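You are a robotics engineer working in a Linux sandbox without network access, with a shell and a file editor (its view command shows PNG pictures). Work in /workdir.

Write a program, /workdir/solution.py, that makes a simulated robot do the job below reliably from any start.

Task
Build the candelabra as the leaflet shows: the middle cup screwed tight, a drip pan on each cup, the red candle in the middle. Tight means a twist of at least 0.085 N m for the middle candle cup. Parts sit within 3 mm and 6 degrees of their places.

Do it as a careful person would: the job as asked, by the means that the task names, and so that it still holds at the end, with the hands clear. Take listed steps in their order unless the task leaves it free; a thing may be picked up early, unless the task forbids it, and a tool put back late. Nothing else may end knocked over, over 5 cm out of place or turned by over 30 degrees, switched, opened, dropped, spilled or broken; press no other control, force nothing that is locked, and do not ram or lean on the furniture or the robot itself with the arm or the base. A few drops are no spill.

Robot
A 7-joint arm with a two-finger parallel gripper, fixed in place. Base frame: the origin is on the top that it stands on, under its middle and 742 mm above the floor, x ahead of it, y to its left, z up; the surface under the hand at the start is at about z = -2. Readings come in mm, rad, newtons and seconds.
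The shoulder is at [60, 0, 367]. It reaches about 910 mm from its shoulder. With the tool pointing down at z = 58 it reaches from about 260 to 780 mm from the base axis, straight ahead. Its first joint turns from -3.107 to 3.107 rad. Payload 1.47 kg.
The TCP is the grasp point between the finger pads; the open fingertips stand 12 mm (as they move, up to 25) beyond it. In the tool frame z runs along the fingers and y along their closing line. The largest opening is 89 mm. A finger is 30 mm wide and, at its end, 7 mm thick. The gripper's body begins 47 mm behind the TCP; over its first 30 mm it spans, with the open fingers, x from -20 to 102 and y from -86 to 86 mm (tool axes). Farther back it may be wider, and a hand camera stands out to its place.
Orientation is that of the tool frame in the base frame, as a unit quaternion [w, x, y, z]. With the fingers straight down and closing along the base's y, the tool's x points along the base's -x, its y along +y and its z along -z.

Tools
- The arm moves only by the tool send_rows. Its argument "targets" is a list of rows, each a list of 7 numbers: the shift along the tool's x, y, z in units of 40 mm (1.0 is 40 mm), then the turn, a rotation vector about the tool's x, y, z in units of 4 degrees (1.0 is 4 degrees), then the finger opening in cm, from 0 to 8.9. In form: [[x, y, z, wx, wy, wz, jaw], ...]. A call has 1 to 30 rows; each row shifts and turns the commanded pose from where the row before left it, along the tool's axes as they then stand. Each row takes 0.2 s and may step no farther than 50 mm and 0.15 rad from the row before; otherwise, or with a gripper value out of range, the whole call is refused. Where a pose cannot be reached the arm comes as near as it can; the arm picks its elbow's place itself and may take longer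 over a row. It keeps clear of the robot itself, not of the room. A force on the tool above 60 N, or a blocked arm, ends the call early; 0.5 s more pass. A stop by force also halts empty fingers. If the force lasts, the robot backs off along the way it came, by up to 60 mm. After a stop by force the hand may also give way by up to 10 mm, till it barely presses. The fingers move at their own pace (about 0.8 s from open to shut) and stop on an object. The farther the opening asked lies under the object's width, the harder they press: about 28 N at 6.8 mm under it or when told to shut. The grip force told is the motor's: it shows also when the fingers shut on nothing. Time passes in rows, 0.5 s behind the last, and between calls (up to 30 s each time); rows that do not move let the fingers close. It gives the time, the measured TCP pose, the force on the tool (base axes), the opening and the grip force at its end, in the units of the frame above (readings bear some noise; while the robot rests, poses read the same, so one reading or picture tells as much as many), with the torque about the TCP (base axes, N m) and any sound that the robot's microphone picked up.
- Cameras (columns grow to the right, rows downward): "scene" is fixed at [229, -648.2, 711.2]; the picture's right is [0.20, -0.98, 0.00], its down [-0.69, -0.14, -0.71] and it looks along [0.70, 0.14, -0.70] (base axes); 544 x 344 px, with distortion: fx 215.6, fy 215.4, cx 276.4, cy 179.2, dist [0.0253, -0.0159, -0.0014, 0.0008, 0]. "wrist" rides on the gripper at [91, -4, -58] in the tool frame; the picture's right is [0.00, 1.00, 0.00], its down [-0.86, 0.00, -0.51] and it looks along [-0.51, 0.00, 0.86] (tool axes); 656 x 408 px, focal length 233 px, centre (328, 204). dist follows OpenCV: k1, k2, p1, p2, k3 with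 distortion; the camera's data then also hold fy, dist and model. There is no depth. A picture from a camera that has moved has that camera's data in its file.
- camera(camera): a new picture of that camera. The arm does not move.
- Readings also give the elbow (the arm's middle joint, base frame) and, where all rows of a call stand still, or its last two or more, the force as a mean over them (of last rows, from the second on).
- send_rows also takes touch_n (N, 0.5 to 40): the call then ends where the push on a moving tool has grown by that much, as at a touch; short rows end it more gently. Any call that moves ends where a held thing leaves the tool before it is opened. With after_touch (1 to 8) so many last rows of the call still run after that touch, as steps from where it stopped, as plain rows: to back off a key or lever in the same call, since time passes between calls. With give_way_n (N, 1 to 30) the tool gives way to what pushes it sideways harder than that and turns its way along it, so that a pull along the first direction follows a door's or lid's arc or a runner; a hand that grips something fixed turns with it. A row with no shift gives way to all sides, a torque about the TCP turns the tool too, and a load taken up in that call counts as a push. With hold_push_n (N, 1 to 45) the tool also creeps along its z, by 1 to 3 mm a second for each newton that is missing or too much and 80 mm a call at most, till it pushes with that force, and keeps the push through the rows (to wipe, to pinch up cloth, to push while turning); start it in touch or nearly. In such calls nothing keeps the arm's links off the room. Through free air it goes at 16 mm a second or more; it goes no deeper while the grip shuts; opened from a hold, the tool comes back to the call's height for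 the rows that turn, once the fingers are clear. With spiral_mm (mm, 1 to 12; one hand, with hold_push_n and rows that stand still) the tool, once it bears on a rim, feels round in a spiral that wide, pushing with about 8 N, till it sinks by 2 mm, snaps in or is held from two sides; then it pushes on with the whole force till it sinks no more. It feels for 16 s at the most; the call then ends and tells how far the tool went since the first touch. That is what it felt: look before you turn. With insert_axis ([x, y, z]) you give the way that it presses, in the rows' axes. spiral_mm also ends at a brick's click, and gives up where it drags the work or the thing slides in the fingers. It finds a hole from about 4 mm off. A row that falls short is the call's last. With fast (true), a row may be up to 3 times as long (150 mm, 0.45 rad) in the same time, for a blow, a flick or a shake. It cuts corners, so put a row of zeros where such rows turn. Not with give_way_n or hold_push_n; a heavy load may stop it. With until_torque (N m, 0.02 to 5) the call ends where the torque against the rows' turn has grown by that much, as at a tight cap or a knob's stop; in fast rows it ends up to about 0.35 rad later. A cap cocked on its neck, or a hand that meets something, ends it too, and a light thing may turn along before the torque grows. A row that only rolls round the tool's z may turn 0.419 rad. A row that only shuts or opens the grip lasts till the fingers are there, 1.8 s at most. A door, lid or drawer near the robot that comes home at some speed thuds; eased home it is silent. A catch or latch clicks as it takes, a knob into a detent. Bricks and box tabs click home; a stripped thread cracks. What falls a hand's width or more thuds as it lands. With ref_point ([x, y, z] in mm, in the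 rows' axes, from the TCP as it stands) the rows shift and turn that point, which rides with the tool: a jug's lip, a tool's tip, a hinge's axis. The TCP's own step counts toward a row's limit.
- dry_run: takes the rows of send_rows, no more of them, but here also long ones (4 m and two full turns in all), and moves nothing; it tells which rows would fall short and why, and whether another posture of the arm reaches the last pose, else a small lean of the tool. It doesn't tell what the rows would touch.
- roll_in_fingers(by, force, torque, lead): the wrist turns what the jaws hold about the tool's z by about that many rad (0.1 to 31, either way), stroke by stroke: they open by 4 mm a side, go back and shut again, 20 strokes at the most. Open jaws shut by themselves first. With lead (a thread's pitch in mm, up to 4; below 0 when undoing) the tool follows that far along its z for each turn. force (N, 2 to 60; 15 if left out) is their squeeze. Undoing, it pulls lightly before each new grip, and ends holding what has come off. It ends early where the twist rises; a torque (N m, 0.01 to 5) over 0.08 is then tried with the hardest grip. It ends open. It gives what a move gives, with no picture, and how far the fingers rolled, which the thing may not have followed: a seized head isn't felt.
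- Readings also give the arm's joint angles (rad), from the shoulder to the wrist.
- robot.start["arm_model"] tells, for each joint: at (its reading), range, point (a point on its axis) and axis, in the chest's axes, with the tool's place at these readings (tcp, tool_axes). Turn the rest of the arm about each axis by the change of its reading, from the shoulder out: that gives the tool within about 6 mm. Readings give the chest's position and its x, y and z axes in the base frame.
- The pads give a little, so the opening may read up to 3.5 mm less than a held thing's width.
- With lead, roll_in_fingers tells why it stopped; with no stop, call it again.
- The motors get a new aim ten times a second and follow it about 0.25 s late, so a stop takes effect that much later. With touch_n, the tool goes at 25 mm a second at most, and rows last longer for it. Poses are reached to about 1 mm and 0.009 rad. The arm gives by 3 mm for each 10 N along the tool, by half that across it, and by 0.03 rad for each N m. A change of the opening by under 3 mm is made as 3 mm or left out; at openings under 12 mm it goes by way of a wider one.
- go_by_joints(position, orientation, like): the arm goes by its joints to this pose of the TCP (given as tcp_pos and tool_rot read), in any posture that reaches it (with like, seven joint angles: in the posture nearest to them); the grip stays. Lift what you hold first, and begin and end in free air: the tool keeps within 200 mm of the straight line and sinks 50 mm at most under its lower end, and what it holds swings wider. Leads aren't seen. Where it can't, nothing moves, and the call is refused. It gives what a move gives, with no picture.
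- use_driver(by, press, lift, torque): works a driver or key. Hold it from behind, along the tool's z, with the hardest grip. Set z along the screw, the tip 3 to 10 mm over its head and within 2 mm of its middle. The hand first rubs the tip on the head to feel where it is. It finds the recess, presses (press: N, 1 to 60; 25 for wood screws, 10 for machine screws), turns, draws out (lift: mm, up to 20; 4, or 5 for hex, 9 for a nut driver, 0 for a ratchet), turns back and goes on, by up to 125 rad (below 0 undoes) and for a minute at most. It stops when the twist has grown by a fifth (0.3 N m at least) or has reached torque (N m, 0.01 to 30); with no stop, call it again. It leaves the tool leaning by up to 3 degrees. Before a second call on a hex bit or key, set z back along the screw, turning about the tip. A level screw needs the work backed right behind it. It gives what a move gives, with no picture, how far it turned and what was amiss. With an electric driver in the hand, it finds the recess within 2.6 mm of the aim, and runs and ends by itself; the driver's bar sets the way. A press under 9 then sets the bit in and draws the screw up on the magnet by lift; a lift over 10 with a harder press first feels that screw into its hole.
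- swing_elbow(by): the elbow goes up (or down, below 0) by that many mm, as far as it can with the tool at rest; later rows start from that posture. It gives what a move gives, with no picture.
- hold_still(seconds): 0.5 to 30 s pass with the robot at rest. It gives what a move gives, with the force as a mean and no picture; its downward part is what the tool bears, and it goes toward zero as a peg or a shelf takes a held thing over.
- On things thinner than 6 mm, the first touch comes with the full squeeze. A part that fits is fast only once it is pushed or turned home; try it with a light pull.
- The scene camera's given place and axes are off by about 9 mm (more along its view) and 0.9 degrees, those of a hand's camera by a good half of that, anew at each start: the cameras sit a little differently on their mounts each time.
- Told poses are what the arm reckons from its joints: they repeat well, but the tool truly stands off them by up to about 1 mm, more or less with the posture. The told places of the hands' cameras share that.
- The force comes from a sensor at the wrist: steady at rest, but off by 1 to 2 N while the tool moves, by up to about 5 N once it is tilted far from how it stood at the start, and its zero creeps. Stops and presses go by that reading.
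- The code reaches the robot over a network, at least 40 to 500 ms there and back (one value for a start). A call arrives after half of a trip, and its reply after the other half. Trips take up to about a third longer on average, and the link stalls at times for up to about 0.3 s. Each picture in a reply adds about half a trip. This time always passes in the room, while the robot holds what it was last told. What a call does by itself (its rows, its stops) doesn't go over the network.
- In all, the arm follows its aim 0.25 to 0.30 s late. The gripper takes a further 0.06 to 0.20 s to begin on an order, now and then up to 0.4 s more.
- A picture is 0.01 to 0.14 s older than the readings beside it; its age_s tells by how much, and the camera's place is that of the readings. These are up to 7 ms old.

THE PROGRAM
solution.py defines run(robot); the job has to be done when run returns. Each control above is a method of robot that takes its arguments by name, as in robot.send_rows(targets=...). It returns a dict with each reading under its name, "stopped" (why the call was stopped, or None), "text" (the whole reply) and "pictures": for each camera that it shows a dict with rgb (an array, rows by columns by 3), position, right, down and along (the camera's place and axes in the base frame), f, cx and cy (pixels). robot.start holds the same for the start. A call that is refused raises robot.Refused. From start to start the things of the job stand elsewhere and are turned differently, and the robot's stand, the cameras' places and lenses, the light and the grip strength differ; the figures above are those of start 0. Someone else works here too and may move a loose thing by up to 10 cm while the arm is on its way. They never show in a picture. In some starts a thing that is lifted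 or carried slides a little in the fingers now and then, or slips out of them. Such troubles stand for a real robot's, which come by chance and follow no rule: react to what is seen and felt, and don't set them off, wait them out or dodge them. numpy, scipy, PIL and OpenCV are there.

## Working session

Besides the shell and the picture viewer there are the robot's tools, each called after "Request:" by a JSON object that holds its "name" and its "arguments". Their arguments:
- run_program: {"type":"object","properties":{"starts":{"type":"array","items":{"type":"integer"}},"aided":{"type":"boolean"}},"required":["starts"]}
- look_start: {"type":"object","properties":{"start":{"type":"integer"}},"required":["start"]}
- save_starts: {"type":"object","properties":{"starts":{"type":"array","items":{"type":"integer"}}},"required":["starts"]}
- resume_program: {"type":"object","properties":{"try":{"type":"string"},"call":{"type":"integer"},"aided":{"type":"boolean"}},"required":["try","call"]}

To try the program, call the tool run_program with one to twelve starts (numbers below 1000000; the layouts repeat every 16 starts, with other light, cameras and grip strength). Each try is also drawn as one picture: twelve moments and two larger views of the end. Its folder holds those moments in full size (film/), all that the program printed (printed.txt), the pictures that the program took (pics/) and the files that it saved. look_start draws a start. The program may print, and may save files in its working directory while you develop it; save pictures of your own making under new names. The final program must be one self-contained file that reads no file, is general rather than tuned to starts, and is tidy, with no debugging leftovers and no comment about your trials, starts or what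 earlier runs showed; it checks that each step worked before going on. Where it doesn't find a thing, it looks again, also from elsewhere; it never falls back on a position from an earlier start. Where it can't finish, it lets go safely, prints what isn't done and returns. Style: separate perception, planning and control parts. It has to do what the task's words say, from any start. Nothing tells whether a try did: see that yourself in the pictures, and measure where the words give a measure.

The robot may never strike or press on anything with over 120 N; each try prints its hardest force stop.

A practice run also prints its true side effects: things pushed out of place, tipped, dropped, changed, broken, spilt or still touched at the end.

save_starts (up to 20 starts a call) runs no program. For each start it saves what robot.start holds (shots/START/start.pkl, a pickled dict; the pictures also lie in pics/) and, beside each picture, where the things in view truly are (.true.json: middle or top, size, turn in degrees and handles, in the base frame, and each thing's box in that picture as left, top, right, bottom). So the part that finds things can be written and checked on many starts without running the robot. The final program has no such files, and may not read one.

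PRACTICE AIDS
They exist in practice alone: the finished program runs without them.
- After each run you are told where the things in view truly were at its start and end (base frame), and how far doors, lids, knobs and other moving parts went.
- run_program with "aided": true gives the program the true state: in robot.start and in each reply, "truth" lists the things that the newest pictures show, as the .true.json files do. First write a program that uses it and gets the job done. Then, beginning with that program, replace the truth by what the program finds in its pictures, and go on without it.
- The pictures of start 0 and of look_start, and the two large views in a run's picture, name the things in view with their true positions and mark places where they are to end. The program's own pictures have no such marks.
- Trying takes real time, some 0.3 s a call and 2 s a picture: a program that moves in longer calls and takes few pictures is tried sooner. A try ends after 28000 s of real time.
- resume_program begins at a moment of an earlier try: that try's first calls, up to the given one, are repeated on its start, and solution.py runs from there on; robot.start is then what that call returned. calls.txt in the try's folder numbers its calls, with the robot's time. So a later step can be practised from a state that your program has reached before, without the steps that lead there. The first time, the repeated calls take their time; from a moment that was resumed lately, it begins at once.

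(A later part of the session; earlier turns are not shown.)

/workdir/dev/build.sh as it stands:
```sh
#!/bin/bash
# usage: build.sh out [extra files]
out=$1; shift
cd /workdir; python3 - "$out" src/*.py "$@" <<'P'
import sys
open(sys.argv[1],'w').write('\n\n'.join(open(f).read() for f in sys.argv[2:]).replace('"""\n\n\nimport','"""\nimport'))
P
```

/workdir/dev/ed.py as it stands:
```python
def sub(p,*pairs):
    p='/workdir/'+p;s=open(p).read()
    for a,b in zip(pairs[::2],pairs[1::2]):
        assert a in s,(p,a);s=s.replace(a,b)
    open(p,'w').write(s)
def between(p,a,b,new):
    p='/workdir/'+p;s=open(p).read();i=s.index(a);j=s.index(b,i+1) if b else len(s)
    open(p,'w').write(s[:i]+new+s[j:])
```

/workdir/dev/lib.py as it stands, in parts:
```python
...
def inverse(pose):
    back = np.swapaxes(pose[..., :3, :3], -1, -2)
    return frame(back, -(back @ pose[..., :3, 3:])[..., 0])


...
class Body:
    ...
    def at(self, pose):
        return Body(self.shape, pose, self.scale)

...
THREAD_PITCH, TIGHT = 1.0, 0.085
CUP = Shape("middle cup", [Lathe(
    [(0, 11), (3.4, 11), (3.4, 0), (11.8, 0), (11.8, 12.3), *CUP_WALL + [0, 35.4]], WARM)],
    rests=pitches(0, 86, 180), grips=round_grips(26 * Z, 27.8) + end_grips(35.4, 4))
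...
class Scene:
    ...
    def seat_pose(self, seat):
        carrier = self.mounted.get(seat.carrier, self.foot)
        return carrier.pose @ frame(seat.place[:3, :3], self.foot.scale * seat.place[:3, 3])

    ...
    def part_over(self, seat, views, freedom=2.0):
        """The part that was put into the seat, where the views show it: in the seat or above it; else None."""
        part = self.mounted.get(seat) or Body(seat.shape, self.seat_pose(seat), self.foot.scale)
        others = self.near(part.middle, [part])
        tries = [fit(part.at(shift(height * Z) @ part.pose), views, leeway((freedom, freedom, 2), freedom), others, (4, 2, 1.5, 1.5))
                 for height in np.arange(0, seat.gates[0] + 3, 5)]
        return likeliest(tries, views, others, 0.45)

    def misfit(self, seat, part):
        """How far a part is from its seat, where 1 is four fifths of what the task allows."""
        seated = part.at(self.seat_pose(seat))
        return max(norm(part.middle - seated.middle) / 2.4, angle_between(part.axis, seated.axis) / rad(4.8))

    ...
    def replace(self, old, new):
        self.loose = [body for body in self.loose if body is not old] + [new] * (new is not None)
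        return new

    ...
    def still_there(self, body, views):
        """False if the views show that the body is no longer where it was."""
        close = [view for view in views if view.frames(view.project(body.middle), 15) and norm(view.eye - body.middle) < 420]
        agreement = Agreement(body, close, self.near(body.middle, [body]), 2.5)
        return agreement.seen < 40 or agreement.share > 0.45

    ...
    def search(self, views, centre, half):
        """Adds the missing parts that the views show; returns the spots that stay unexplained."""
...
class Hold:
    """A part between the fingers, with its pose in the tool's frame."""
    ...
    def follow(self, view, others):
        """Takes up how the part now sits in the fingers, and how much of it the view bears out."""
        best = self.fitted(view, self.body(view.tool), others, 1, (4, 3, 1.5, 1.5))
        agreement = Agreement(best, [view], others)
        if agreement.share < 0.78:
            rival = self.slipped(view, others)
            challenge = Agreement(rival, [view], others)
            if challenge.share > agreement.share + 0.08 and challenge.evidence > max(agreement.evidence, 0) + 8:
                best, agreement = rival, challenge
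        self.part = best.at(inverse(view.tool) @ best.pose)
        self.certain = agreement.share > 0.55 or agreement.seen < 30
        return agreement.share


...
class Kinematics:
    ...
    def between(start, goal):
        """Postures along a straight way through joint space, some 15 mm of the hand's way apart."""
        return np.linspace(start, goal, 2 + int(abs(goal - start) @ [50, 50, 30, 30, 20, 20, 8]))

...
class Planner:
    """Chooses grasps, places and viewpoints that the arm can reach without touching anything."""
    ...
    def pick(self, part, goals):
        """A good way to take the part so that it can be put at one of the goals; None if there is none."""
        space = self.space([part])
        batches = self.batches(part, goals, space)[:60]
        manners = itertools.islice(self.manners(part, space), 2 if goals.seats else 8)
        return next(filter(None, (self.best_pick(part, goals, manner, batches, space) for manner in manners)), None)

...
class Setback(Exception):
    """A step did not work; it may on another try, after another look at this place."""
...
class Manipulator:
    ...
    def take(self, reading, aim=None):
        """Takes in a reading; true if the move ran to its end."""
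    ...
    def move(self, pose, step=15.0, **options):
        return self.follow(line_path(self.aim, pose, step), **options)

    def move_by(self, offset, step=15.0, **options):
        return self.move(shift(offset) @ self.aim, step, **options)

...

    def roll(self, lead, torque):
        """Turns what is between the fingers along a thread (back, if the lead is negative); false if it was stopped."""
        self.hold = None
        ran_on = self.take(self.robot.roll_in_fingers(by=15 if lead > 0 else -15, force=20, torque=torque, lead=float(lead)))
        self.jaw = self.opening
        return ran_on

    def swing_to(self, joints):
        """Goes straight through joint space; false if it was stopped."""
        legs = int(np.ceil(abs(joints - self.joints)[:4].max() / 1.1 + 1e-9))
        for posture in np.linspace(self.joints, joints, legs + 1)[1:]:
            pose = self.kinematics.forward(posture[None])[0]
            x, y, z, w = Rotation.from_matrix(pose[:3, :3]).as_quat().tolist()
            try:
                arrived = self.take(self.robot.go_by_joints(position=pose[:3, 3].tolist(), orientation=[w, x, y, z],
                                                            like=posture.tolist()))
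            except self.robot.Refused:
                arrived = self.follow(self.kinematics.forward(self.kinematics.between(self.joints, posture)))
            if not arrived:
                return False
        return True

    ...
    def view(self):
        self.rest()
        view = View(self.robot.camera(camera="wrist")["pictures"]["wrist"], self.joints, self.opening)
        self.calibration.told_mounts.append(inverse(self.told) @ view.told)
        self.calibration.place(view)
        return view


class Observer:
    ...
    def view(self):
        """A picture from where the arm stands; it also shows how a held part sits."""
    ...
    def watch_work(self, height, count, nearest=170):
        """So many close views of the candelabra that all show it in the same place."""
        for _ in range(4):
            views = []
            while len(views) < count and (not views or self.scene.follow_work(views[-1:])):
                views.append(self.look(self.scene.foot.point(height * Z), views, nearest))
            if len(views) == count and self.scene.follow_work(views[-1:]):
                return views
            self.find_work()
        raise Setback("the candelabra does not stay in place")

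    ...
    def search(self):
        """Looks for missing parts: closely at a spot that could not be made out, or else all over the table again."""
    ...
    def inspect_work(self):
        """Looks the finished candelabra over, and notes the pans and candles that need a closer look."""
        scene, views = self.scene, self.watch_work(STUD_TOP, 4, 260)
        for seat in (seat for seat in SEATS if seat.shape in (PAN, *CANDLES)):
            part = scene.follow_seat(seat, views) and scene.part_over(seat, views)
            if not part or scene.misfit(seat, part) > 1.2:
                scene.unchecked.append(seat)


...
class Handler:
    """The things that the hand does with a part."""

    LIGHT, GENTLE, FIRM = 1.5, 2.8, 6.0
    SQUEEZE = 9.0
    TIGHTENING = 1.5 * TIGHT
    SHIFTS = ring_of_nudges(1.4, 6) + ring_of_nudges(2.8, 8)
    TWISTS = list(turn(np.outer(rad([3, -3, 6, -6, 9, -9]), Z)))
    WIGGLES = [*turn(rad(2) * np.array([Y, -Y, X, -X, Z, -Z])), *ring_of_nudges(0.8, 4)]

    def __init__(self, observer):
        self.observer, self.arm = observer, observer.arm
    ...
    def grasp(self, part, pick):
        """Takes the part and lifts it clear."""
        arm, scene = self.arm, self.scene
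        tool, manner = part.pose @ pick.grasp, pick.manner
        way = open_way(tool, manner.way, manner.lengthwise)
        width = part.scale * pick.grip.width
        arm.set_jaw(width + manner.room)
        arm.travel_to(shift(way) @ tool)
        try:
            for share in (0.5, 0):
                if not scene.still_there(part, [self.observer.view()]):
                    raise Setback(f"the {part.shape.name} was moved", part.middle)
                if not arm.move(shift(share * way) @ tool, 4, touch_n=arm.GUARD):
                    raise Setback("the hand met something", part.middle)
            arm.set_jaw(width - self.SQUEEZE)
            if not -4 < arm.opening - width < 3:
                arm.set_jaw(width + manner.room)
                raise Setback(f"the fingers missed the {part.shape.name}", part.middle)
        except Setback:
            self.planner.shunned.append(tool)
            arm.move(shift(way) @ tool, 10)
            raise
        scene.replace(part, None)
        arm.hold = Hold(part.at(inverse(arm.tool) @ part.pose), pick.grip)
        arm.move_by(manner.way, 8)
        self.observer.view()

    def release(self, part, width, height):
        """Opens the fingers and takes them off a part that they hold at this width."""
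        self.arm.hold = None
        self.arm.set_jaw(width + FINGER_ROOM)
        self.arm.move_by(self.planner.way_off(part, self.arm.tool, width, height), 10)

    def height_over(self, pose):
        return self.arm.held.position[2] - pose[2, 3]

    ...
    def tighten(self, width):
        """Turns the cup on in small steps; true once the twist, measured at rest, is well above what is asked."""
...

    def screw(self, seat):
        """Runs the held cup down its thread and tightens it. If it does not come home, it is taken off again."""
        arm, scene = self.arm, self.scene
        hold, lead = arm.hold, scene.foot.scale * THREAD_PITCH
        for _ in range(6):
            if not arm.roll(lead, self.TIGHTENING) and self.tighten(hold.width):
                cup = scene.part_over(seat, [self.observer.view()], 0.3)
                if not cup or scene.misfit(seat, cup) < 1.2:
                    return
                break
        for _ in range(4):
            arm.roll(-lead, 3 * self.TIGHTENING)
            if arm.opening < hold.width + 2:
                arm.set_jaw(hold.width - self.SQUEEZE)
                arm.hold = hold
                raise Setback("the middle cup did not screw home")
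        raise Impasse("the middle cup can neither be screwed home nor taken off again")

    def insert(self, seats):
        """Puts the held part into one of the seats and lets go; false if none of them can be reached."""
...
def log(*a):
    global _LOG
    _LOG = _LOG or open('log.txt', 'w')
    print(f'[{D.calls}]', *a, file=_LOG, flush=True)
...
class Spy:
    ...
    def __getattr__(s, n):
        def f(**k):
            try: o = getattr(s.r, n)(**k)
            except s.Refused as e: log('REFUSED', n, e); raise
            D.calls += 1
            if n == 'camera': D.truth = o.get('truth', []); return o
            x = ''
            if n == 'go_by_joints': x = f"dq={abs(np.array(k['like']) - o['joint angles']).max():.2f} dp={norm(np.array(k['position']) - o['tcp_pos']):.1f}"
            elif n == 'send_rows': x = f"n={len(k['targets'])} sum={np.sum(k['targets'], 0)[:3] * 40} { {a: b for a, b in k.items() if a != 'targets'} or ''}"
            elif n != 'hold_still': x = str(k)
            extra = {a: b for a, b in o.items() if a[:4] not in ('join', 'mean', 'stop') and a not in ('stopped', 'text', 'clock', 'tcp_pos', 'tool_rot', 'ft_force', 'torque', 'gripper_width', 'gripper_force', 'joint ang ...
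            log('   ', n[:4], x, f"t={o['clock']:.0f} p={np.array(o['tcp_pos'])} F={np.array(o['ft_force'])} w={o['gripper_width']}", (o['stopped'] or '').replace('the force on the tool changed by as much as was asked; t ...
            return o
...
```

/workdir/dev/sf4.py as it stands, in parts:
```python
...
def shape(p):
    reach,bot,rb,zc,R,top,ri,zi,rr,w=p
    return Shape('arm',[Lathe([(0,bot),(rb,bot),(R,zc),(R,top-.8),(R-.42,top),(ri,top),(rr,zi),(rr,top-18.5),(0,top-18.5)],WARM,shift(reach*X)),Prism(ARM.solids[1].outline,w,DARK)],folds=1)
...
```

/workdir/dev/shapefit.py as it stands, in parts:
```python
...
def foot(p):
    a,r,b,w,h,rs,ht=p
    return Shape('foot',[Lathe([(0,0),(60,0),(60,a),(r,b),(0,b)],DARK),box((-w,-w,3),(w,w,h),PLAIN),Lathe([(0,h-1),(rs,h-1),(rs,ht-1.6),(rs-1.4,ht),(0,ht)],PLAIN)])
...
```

```bash
cd /workdir && cp -r src dev/src_023; python3 dev/sum.py 023; grep -hE "\]     roll|tighten|SEAT middle cup" runs/023_start7/log.txt | sed -E 's/clock.*//; s/\{.by.: (-?[0-9]+)[^}]*\}/\1/' | cut -c1-260
```

```text
023_start0 1244 real=2150 cpu=135 : 
  !67 a part is not where it was ; review@86 colu hub > > arm > arm 
  !401 the fingers missed the arm ; review@414 > arm > arm coll > tighten@705 True   cup pan pan > pan pan pan cand cand cand cand cand
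023_start4 1172 real=1855 cpu=135 : colu hub > arm > arm > arm UNREACHABLE > arm > arm coll > tighten@630 True   cup pan pan pan pan pan cand cand 
  !1004 the green candle does not bear on its seat 13.8 -0.1"; > cand cand cand
023_start6 1124 real=1969 cpu=115 : colu hub > arm > arm@310(22.2 20.3' -0.6") arm > arm coll@478(24.0 23.5" 0.0") > tighten@569 True   cup pan pan 
  !691 the drip pan was moved ; review@709 pan pan pan cand cand cand > cand cand
023_start7 1045 real=2176 cpu=117 : colu 
  !122 the hub was moved ; review@135 hub > arm@256(25.9 8.7' 8.3" 8.3" 9.8" -1.3") arm arm arm coll > tighten@526 True   [528 middle cup 1 share=0.53 misfit=1.30 off=[0.8  0.51 2.97] deg] 
  !533 the middle cup did not screw home 6.7; 
  !537 the candelabra is not where it was ; tighten@565 True   cup pan pan pan pan pan cand cand cand cand cand
[519]     roll 15 t=996 p=[390.7  83.  155.4] F=[ 0.1 -0.4  1.3] w=41.9  {'fingers rolled': 14.992, 'strokes': 6} 
[520]     roll 15 t=1057 p=[389.5  84.  152.9] F=[ 0.6 -0.7  1.3] w=41.9  {'fingers rolled': 14.992, 'strokes': 6} 
[521]     roll 15 t=1092 p=[388.8  84.4 152.3] F=[ 0.2 -0.6  1.2] w=41.9 the twist at the wrist rose to the torque asked for {'fingers rolled': 5.463, 'strokes': 4} 
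[526] tighten  -> True  
[528] SEAT middle cup 1 share=0.53 misfit=1.30 off=[0.8  0.51 2.97] deg=0.0 
[529]     roll -15 t=1165 p=[387.   83.7 154.5] F=[ 0.3 -0.6  1.1] w=41.9  {'fingers rolled': -14.992, 'strokes': 6} 
[530]     roll -15 t=1239 p=[386.8  83.3 156.6] F=[ 0.  -0.9  1.5] w=41.9  {'fingers rolled': -14.992, 'strokes': 6} 
[531]     roll -15 t=1284 p=[388.6  83.8 161.3] F=[-0.1 -0.9  0.3] w=28.1 it has come off its thread and is still held {'fingers rolled': -10.647, 'strokes': 4} 
[557]     roll 15 t=1386 p=[388.9  82.9 153.9] F=[ 0.5 -0.6  1.4] w=41.9  {'fingers rolled': 14.992, 'strokes': 7} 
[558]     roll 15 t=1439 p=[388.6  82.4 151.4] F=[ 0.4 -0.3  1.3] w=41.9  {'fingers rolled': 14.992, 'strokes': 6} 
[559]     roll 15 t=1476 p=[388.3  83.1 150. ] F=[ 0.7 -0.5  1.2] w=41.9 the twist at the wrist rose to the torque asked for {'fingers rolled': 5.48, 'strokes': 4} 
[565] tighten  -> True  
[567] SEAT middle cup 1 share=0.75 misfit=0.23 off=[0.22 0.18 0.46] deg=0.1 
[587] SEAT middle cup 2 share=0.82 misfit=0.37 off=[-0.02 -0.33  0.83] deg=0.1 
```

View /workdir/runs/023_start7/film.png

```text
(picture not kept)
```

```bash
cd /workdir && cat > dev/lg.sh <<'E'
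#!/bin/bash
# lg.sh run from to [pattern] [width]
awk -v a=$2 -v b=$3 '{n=substr($1,2)+0} n>=a&&n<=b' /workdir/runs/$1/log.txt | grep -E "${4:-.}" | grep -v "\]     hold" | cut -c1-${5:-230}
E
chmod +x dev/lg.sh; grep -ohE "\{'[a-z ]+': [^}]*\} *$" runs/023_*/log.txt | grep -v "fingers rolled" | sort | uniq -c | head; dev/lg.sh 023_start0 388 402; dev/lg.sh 023_start4 990 1004 "hold|lower|SET"; grep -h "\] hold" runs/023_*/log.txt | python3 -c "
import sys,re,collections,numpy as np
d=collections.defaultdict(list)
for l in sys.stdin:
    m=re.search(r'hold (\S+) seen=(\d+).*?<([a-z ]+) ',l);d[m[3]].append((float(m[1]),int(m[2])))
for k,v in d.items(): v=np.array(v);print(k,len(v),np.percentile(v[:,0],[0,5,25,50]).round(2),np.percentile(v[:,1],[0,5,50]))
"; for s in 0 4 6; do grep -B7 "tighten" runs/023_start$s/log.txt | grep -E "roll|send" | sed -E 's/clock.*torque/torque/; s/gripper_w.*//' | cut -c1-250; done
```

```text
[388] view 82
[388] update [<arm [ 317.   -329.68    8.6 ] s=1.114 tilt=90.4 yaw=-24.8 | candle arm err=[ 1.    0.32 -0.4 ] tilt=90 yaw=-24.0> [v81 v82] ~] -> <arm [ 316.89 -329.9     9.12] s=1.114 tilt=90.0 yaw=-25.0 | candle arm err=[0.89 0.1
[388] pick  -> None  
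[388] pick  -> None  
[388] pick  -> None  
[388] pick  -> Pick(cost=25.8 grip=[45.   0.   9.1] at=[ 51.09 -22.79   9.78] z=[-0.47  0.87  0.17] x=[ 0.81  0.5  -0.3 ] way=[ 0.  0. 60.] room=16.0 False table)  
[388] pick  -> None  
[389]     send n=1 sum=[0. 0. 0.]  t=849 p=[ 313.1 -318.6  104.1] F=[-0.6 -0.3  0.3] w=23.9   
[390]     go_b dq=0.01 dp=1.4 t=850 p=[ 314.1 -317.8  194.2] F=[-0.2 -0.2 -0.2] w=23.9   
[391]     go_b dq=0.00 dp=0.9 t=852 p=[ 306.9 -354.4  192.1] F=[-0.5 -0.6  0.2] w=23.9   
[392]     send n=16 sum=[37.91  4.58 92.58] {'touch_n': 4.0} t=857 p=[ 305.2 -353.5   91. ] F=[-0.5 -0.5  0.1] w=23.9   
[394] view 83
[395]     send n=8 sum=[11.62 -0.12 27.35] {'touch_n': 4.0} t=862 p=[ 306.7 -352.9   61.6] F=[-0.9 -0.7 -0.1] w=23.9   
[397] view 84
[398]     send n=8 sum=[11.59 -0.   27.66] {'touch_n': 4.0} t=866 p=[ 307.2 -351.7   31.8] F=[-0.1 -0.5  0.1] w=23.9   
[399]     send n=1 sum=[0. 0. 0.]  t=867 p=[ 307.2 -351.8   32.1] F=[-0.1 -1.3  1.3] w=11.5   
[400]     send n=1 sum=[0. 0. 0.]  t=869 p=[ 307.1 -351.6   32. ] F=[-0.4 -0.5 -0.2] w=23.9   
[401]     send n=7 sum=[-23.21  -0.   -55.33]  t=871 p=[ 305.7 -352.8   91.5] F=[-0.9 -0.9  0.2] w=23.9   
[401] grasp SETBACK the fingers missed the arm
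[401] fetch SETBACK the fingers missed the arm
[401] === advance [third arm] real=682 cpu=67
[402]     go_b dq=0.01 dp=0.1 t=873 p=[ 306.  -352.7  191.5] F=[-0.8 -0.6  0. ] w=23.9   
[990] hold 0.57 seen=176 moved [-0.91  0.34 -0.41] deg [-0.17 -0.4  -0.12] <green candle [369.04  26.94 115.35] s=1.015 tilt=0.2 yaw=5.2 | green candle err=[ 0.04 -0.06  0.35] tilt=0 yaw=-44.0>
[995] hold 0.63 seen=176 moved [-0.31  0.   -0.16] deg [-0.   -0.27 -0.  ] <green candle [ 666.04 -168.22  224.48] s=1.015 tilt=3.7 yaw=-149.6 | green candle err=[-0.96 -0.22  0.48] tilt=3 yaw=162.0>
[998] hold 0.62 seen=180 moved [ 0.08 -0.14 -0.04] deg [0.08 0.04 0.01] <green candle [ 666.36 -168.04  178.98] s=1.015 tilt=2.9 yaw=-150.1 | green candle err=[-0.64 -0.04  0.98] tilt=3 yaw=161.0>
[1000] lower  -> 13.79 at 1.5 N dev=[-0.08  0.14] rel=[-88.36  23.66] 
[1001] lower  -> -0.12 at 6.0 N dev=[-0.1   0.05] rel=[-88.38  23.58] 
[1003] hold 0.53 seen=141 moved [ 1.5  -0.09  0.6 ] deg [ 0.06  0.87 -0.06] <green candle [ 666.87 -167.91  146.8 ] s=1.015 tilt=2.0 yaw=-150.0 | green candle err=[-0.13  0.09 -0.2 ] tilt=2 yaw=161.0>
[1004] insert SETBACK the green candle does not bear on its seat
[1004] deliver SETBACK the green candle does not bear on its seat
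column 16 [0.71 0.72 0.76 0.78] [270. 270. 305.]
hub 16 [0.78 0.78 0.84 0.86] [308.   319.25 363.5 ]
drip pan 84 [0.65 0.7  0.74 0.78] [220. 235. 318.]
arm 86 [0.66 0.69 0.77 0.81] [ 59.   88.5 168.5]
collar 16 [0.69 0.72 0.78 0.82] [288. 297. 316.]
middle cup 33 [0.61 0.67 0.85 0.88] [180.  187.8 216. ]
green candle 73 [0.4  0.62 0.69 0.74] [ 80.  104.2 164. ]
red candle 16 [0.69 0.72 0.75 0.78] [ 92.   96.5 143. ]
[699]     send n=1 sum=[ 0. -0. -0.]  t=1682 p=[ 610.4 -257.4  174.2] F=[ 0.  -0.8 -0.1] w=30.4   
[700]     send n=1 sum=[ 0. -0.  0.]  t=1683 p=[ 610.4 -257.4  174.2] F=[-0.2 -0.8  0.1] w=30.4   
[701]     send n=1 sum=[ 0. -0.  0.]  t=1684 p=[ 610.3 -257.4  174.2] F=[-0.3 -0.9 -0.2] w=30.4   
[702]     send n=1 sum=[ 0. -0.  0.]  t=1686 p=[ 610.3 -257.4  174.2] F=[-0.4 -0.7  0. ] w=30.4   
[703]     send n=1 sum=[ 0. -0.  0.]  t=1687 p=[ 610.3 -257.4  174.2] F=[-0.4 -0.6 -0.1] w=30.4   
[704]     send n=1 sum=[ 0. -0.  0.]  t=1688 p=[ 610.3 -257.4  174.2] F=[-0.3 -0.7  0. ] w=30.4   
[705]     send n=1 sum=[ 0. -0.  0.]  t=1689 p=[ 610.3 -257.4  174.2] F=[ 0.  -0.6 -0.1] w=46.8   
[626]     send n=1 sum=[ 0. -0.  0.]  t=1261 p=[ 575.7 -192.2  161. ] F=[0.5 0.2 0.5] w=28.3   
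[627]     send n=1 sum=[ 0. -0.  0.]  t=1262 p=[ 575.7 -192.2  161. ] F=[0.5 0.4 0.6] w=28.3   
[628]     send n=1 sum=[ 0. -0.  0.]  t=1263 p=[ 575.7 -192.2  161. ] F=[0.3 0.4 0.6] w=28.3   
[629]     send n=1 sum=[ 0. -0. -0.]  t=1264 p=[ 575.7 -192.2  161. ] F=[0.5 0.3 0.7] w=28.3   
[630]     send n=1 sum=[ 0. -0. -0.]  t=1265 p=[ 575.7 -192.2  160.9] F=[0.4 0.5 0.6] w=43.5   
[563]     send n=1 sum=[ 0. -0.  0.]  t=1304 p=[456.4 360.1 159.1] F=[ 0.5 -0.4 -1.2] w=27.2   
[564]     send n=1 sum=[ 0. -0. -0.]  t=1305 p=[456.3 360.1 159.1] F=[ 0.5 -0.4 -1.3] w=27.2   
[565]     send n=1 sum=[ 0. -0. -0.]  t=1306 p=[456.3 360.1 159.1] F=[ 0.4 -0.4 -1.5] w=27.2   
[566]     send n=1 sum=[ 0. -0. -0.]  t=1307 p=[456.3 360.1 159.1] F=[ 0.5 -0.6 -1.2] w=27.2   
[567]     send n=1 sum=[ 0. -0. -0.]  t=1308 p=[456.3 360.1 159.1] F=[ 0.7 -0.7 -1.4] w=27.2   
[568]     send n=1 sum=[ 0. -0. -0.]  t=1309 p=[456.3 360.2 159.1] F=[ 0.5 -1.1 -1.2] w=27.2   
[569]     send n=1 sum=[ 0. -0. -0.]  t=1311 p=[456.2 360.2 159.1] F=[ 0.4 -0.8 -1.2] w=43.6   
```

```bash
cd /workdir && python3 - <<'E'
import sys;sys.path.insert(0,'dev')
from ed import *
sub('src/38_hold.py','agreement.share > 0.55 or agreement.seen < 30','agreement.share > 0.4')
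between('src/50_manipulator.py','    def roll','    def swing_to','''    def roll(self, lead, torque):
        """Turns what is between the fingers along a thread (back, if the lead is negative).

        Returns how far along the thread that should have taken it, and whether it was stopped.
        """
        self.hold = None
        reading = self.robot.roll_in_fingers(by=15 if lead > 0 else -15, force=20, torque=torque, lead=float(lead))
        stopped = not self.take(reading)
        self.jaw = self.opening
        return reading["fingers rolled"] * lead / (2 * np.pi), stopped

''')
between('src/54_handler.py','    def screw','        for _ in range(4):\n            arm.roll','''    def screw(self, seat):
        """Runs the held cup down its thread and tightens it. If it does not come home, it is taken off again."""
        arm, scene = self.arm, self.scene
        hold, lead, to_go = arm.hold, scene.foot.scale * THREAD_PITCH, self.height_over(scene.seat_pose(seat))
        for _ in range(6):
            advance, stopped = arm.roll(lead, self.TIGHTENING)
            to_go -= advance
            if stopped and self.tighten(hold.width):
                cup = scene.part_over(seat, [self.observer.view()], 0.3)
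                if (scene.misfit(seat, cup) if cup else 1.5) < (2 if to_go < 2.5 else 1):
                    return
                break
''')
sub('src/54_handler.py','''        scene.replace(part, None)
        arm.hold = Hold(part.at(inverse(arm.tool) @ part.pose), pick.grip)
        arm.move_by(manner.way, 8)
        self.observer.view()
''','''        scene.replace(part, None)
        arm.hold = Hold(part.at(inverse(arm.tool) @ part.pose), pick.grip)
        if not arm.move_by(manner.way, 4, touch_n=self.SNAGGED):
            self.planner.shunned.append(tool)
            arm.move(tool, 4)
            self.release(scene.replace(None, part), width, Planner.HOVER)
            raise Setback(f"the {part.shape.name} does not come free", part.middle)
        self.observer.view()
''','LIGHT, GENTLE, FIRM = 1.5, 2.8, 6.0','LIGHT, GENTLE, FIRM, SNAGGED = 1.5, 2.8, 6.0, 9.0',
'''        scene.unchecked.append(seat)
''','''        if seat.shape is not CUP:
            scene.unchecked.append(seat)
''')
sub('dev/debug.py',"w={o['gripper_width']}\"","w={o['gripper_width']} Tz={o['torque'][2]}\"")
E
grep -A3 -E "pick  -> Pick.*grip=\[ 0.  0. 19.\]" runs/023_start0/log.txt | head -2 | cut -c1-100; dev/lg.sh 023_start0 130 160 "send" 150 | head -12; dev/build.sh dev/lib.py dev/debug.py; dev/build.sh solution.py dev/debug.py
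```

```text
[144] pick  -> Pick(cost=1.9 grip=[ 0.  0. 19.] at=[-6.88  1.84 33.5 ] z=[ 0.48 -0.13 -0.87] x=[ 0.8
[145]     send n=1 sum=[0. 0. 0.]  t=331 p=[ 473.7 -116.8  105.5] F=[-0.3 -0.5  0.1] w=73.9   
[132]     send n=7 sum=[14.53  0.34 38.38] {'touch_n': 4.0} t=304 p=[ 588.7 -290.1  172.1] F=[-0.4 -0.9  0.1] w=54.0   
[137]     send n=18 sum=[ 20.82 -33.44 108.23] {'touch_n': 4.0} t=315 p=[ 511.6 -120.1  105.2] F=[-0.2 -0.4  0.2] w=54.0   
[142]     send n=22 sum=[ 15.18 -26.21  83.95] {'touch_n': 4.0} t=326 p=[ 473.7 -116.9  105.5] F=[-0.6 -0.6  0. ] w=54.0   
[145]     send n=1 sum=[0. 0. 0.]  t=331 p=[ 473.7 -116.8  105.5] F=[-0.3 -0.5  0.1] w=73.9   
[148]     send n=20 sum=[-58.54  -0.05 102.85] {'touch_n': 4.0} t=342 p=[ 498.3 -132.5   91.3] F=[-0.4 -0.2  0. ] w=73.9   
[151]     send n=8 sum=[-14.88   0.    26.02] {'touch_n': 4.0} t=347 p=[ 498.7 -132.7   60.7] F=[-0.1  0.1  0. ] w=73.9   
[154]     send n=8 sum=[-14.89   0.25  25.93] {'touch_n': 4.0} t=351 p=[ 498.7 -132.3   31.6] F=[-0.2 -0.6  0.1] w=73.9   
[155]     send n=1 sum=[-0. -0.  0.]  t=353 p=[ 498.7 -132.2   31.6] F=[-0.4 -0.2  0.3] w=58.4   
[156]     send n=8 sum=[ 29.82  -0.11 -52.07]  t=355 p=[ 499.2 -131.6   90.9] F=[-0.2 -0.3 -5.1] w=57.5   
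```

```bash
cd /workdir && python3 - <<'E'
import sys;sys.path.insert(0,'dev')
from ed import *
sub('src/54_handler.py','6.0, 9.0','6.0, 11.0','            arm.move(tool, 4)\n','            arm.move(tool, 4, touch_n=2 * self.SNAGGED)\n')
E
dev/build.sh dev/lib.py dev/debug.py; dev/build.sh solution.py dev/debug.py
```

```text
(no output)
```

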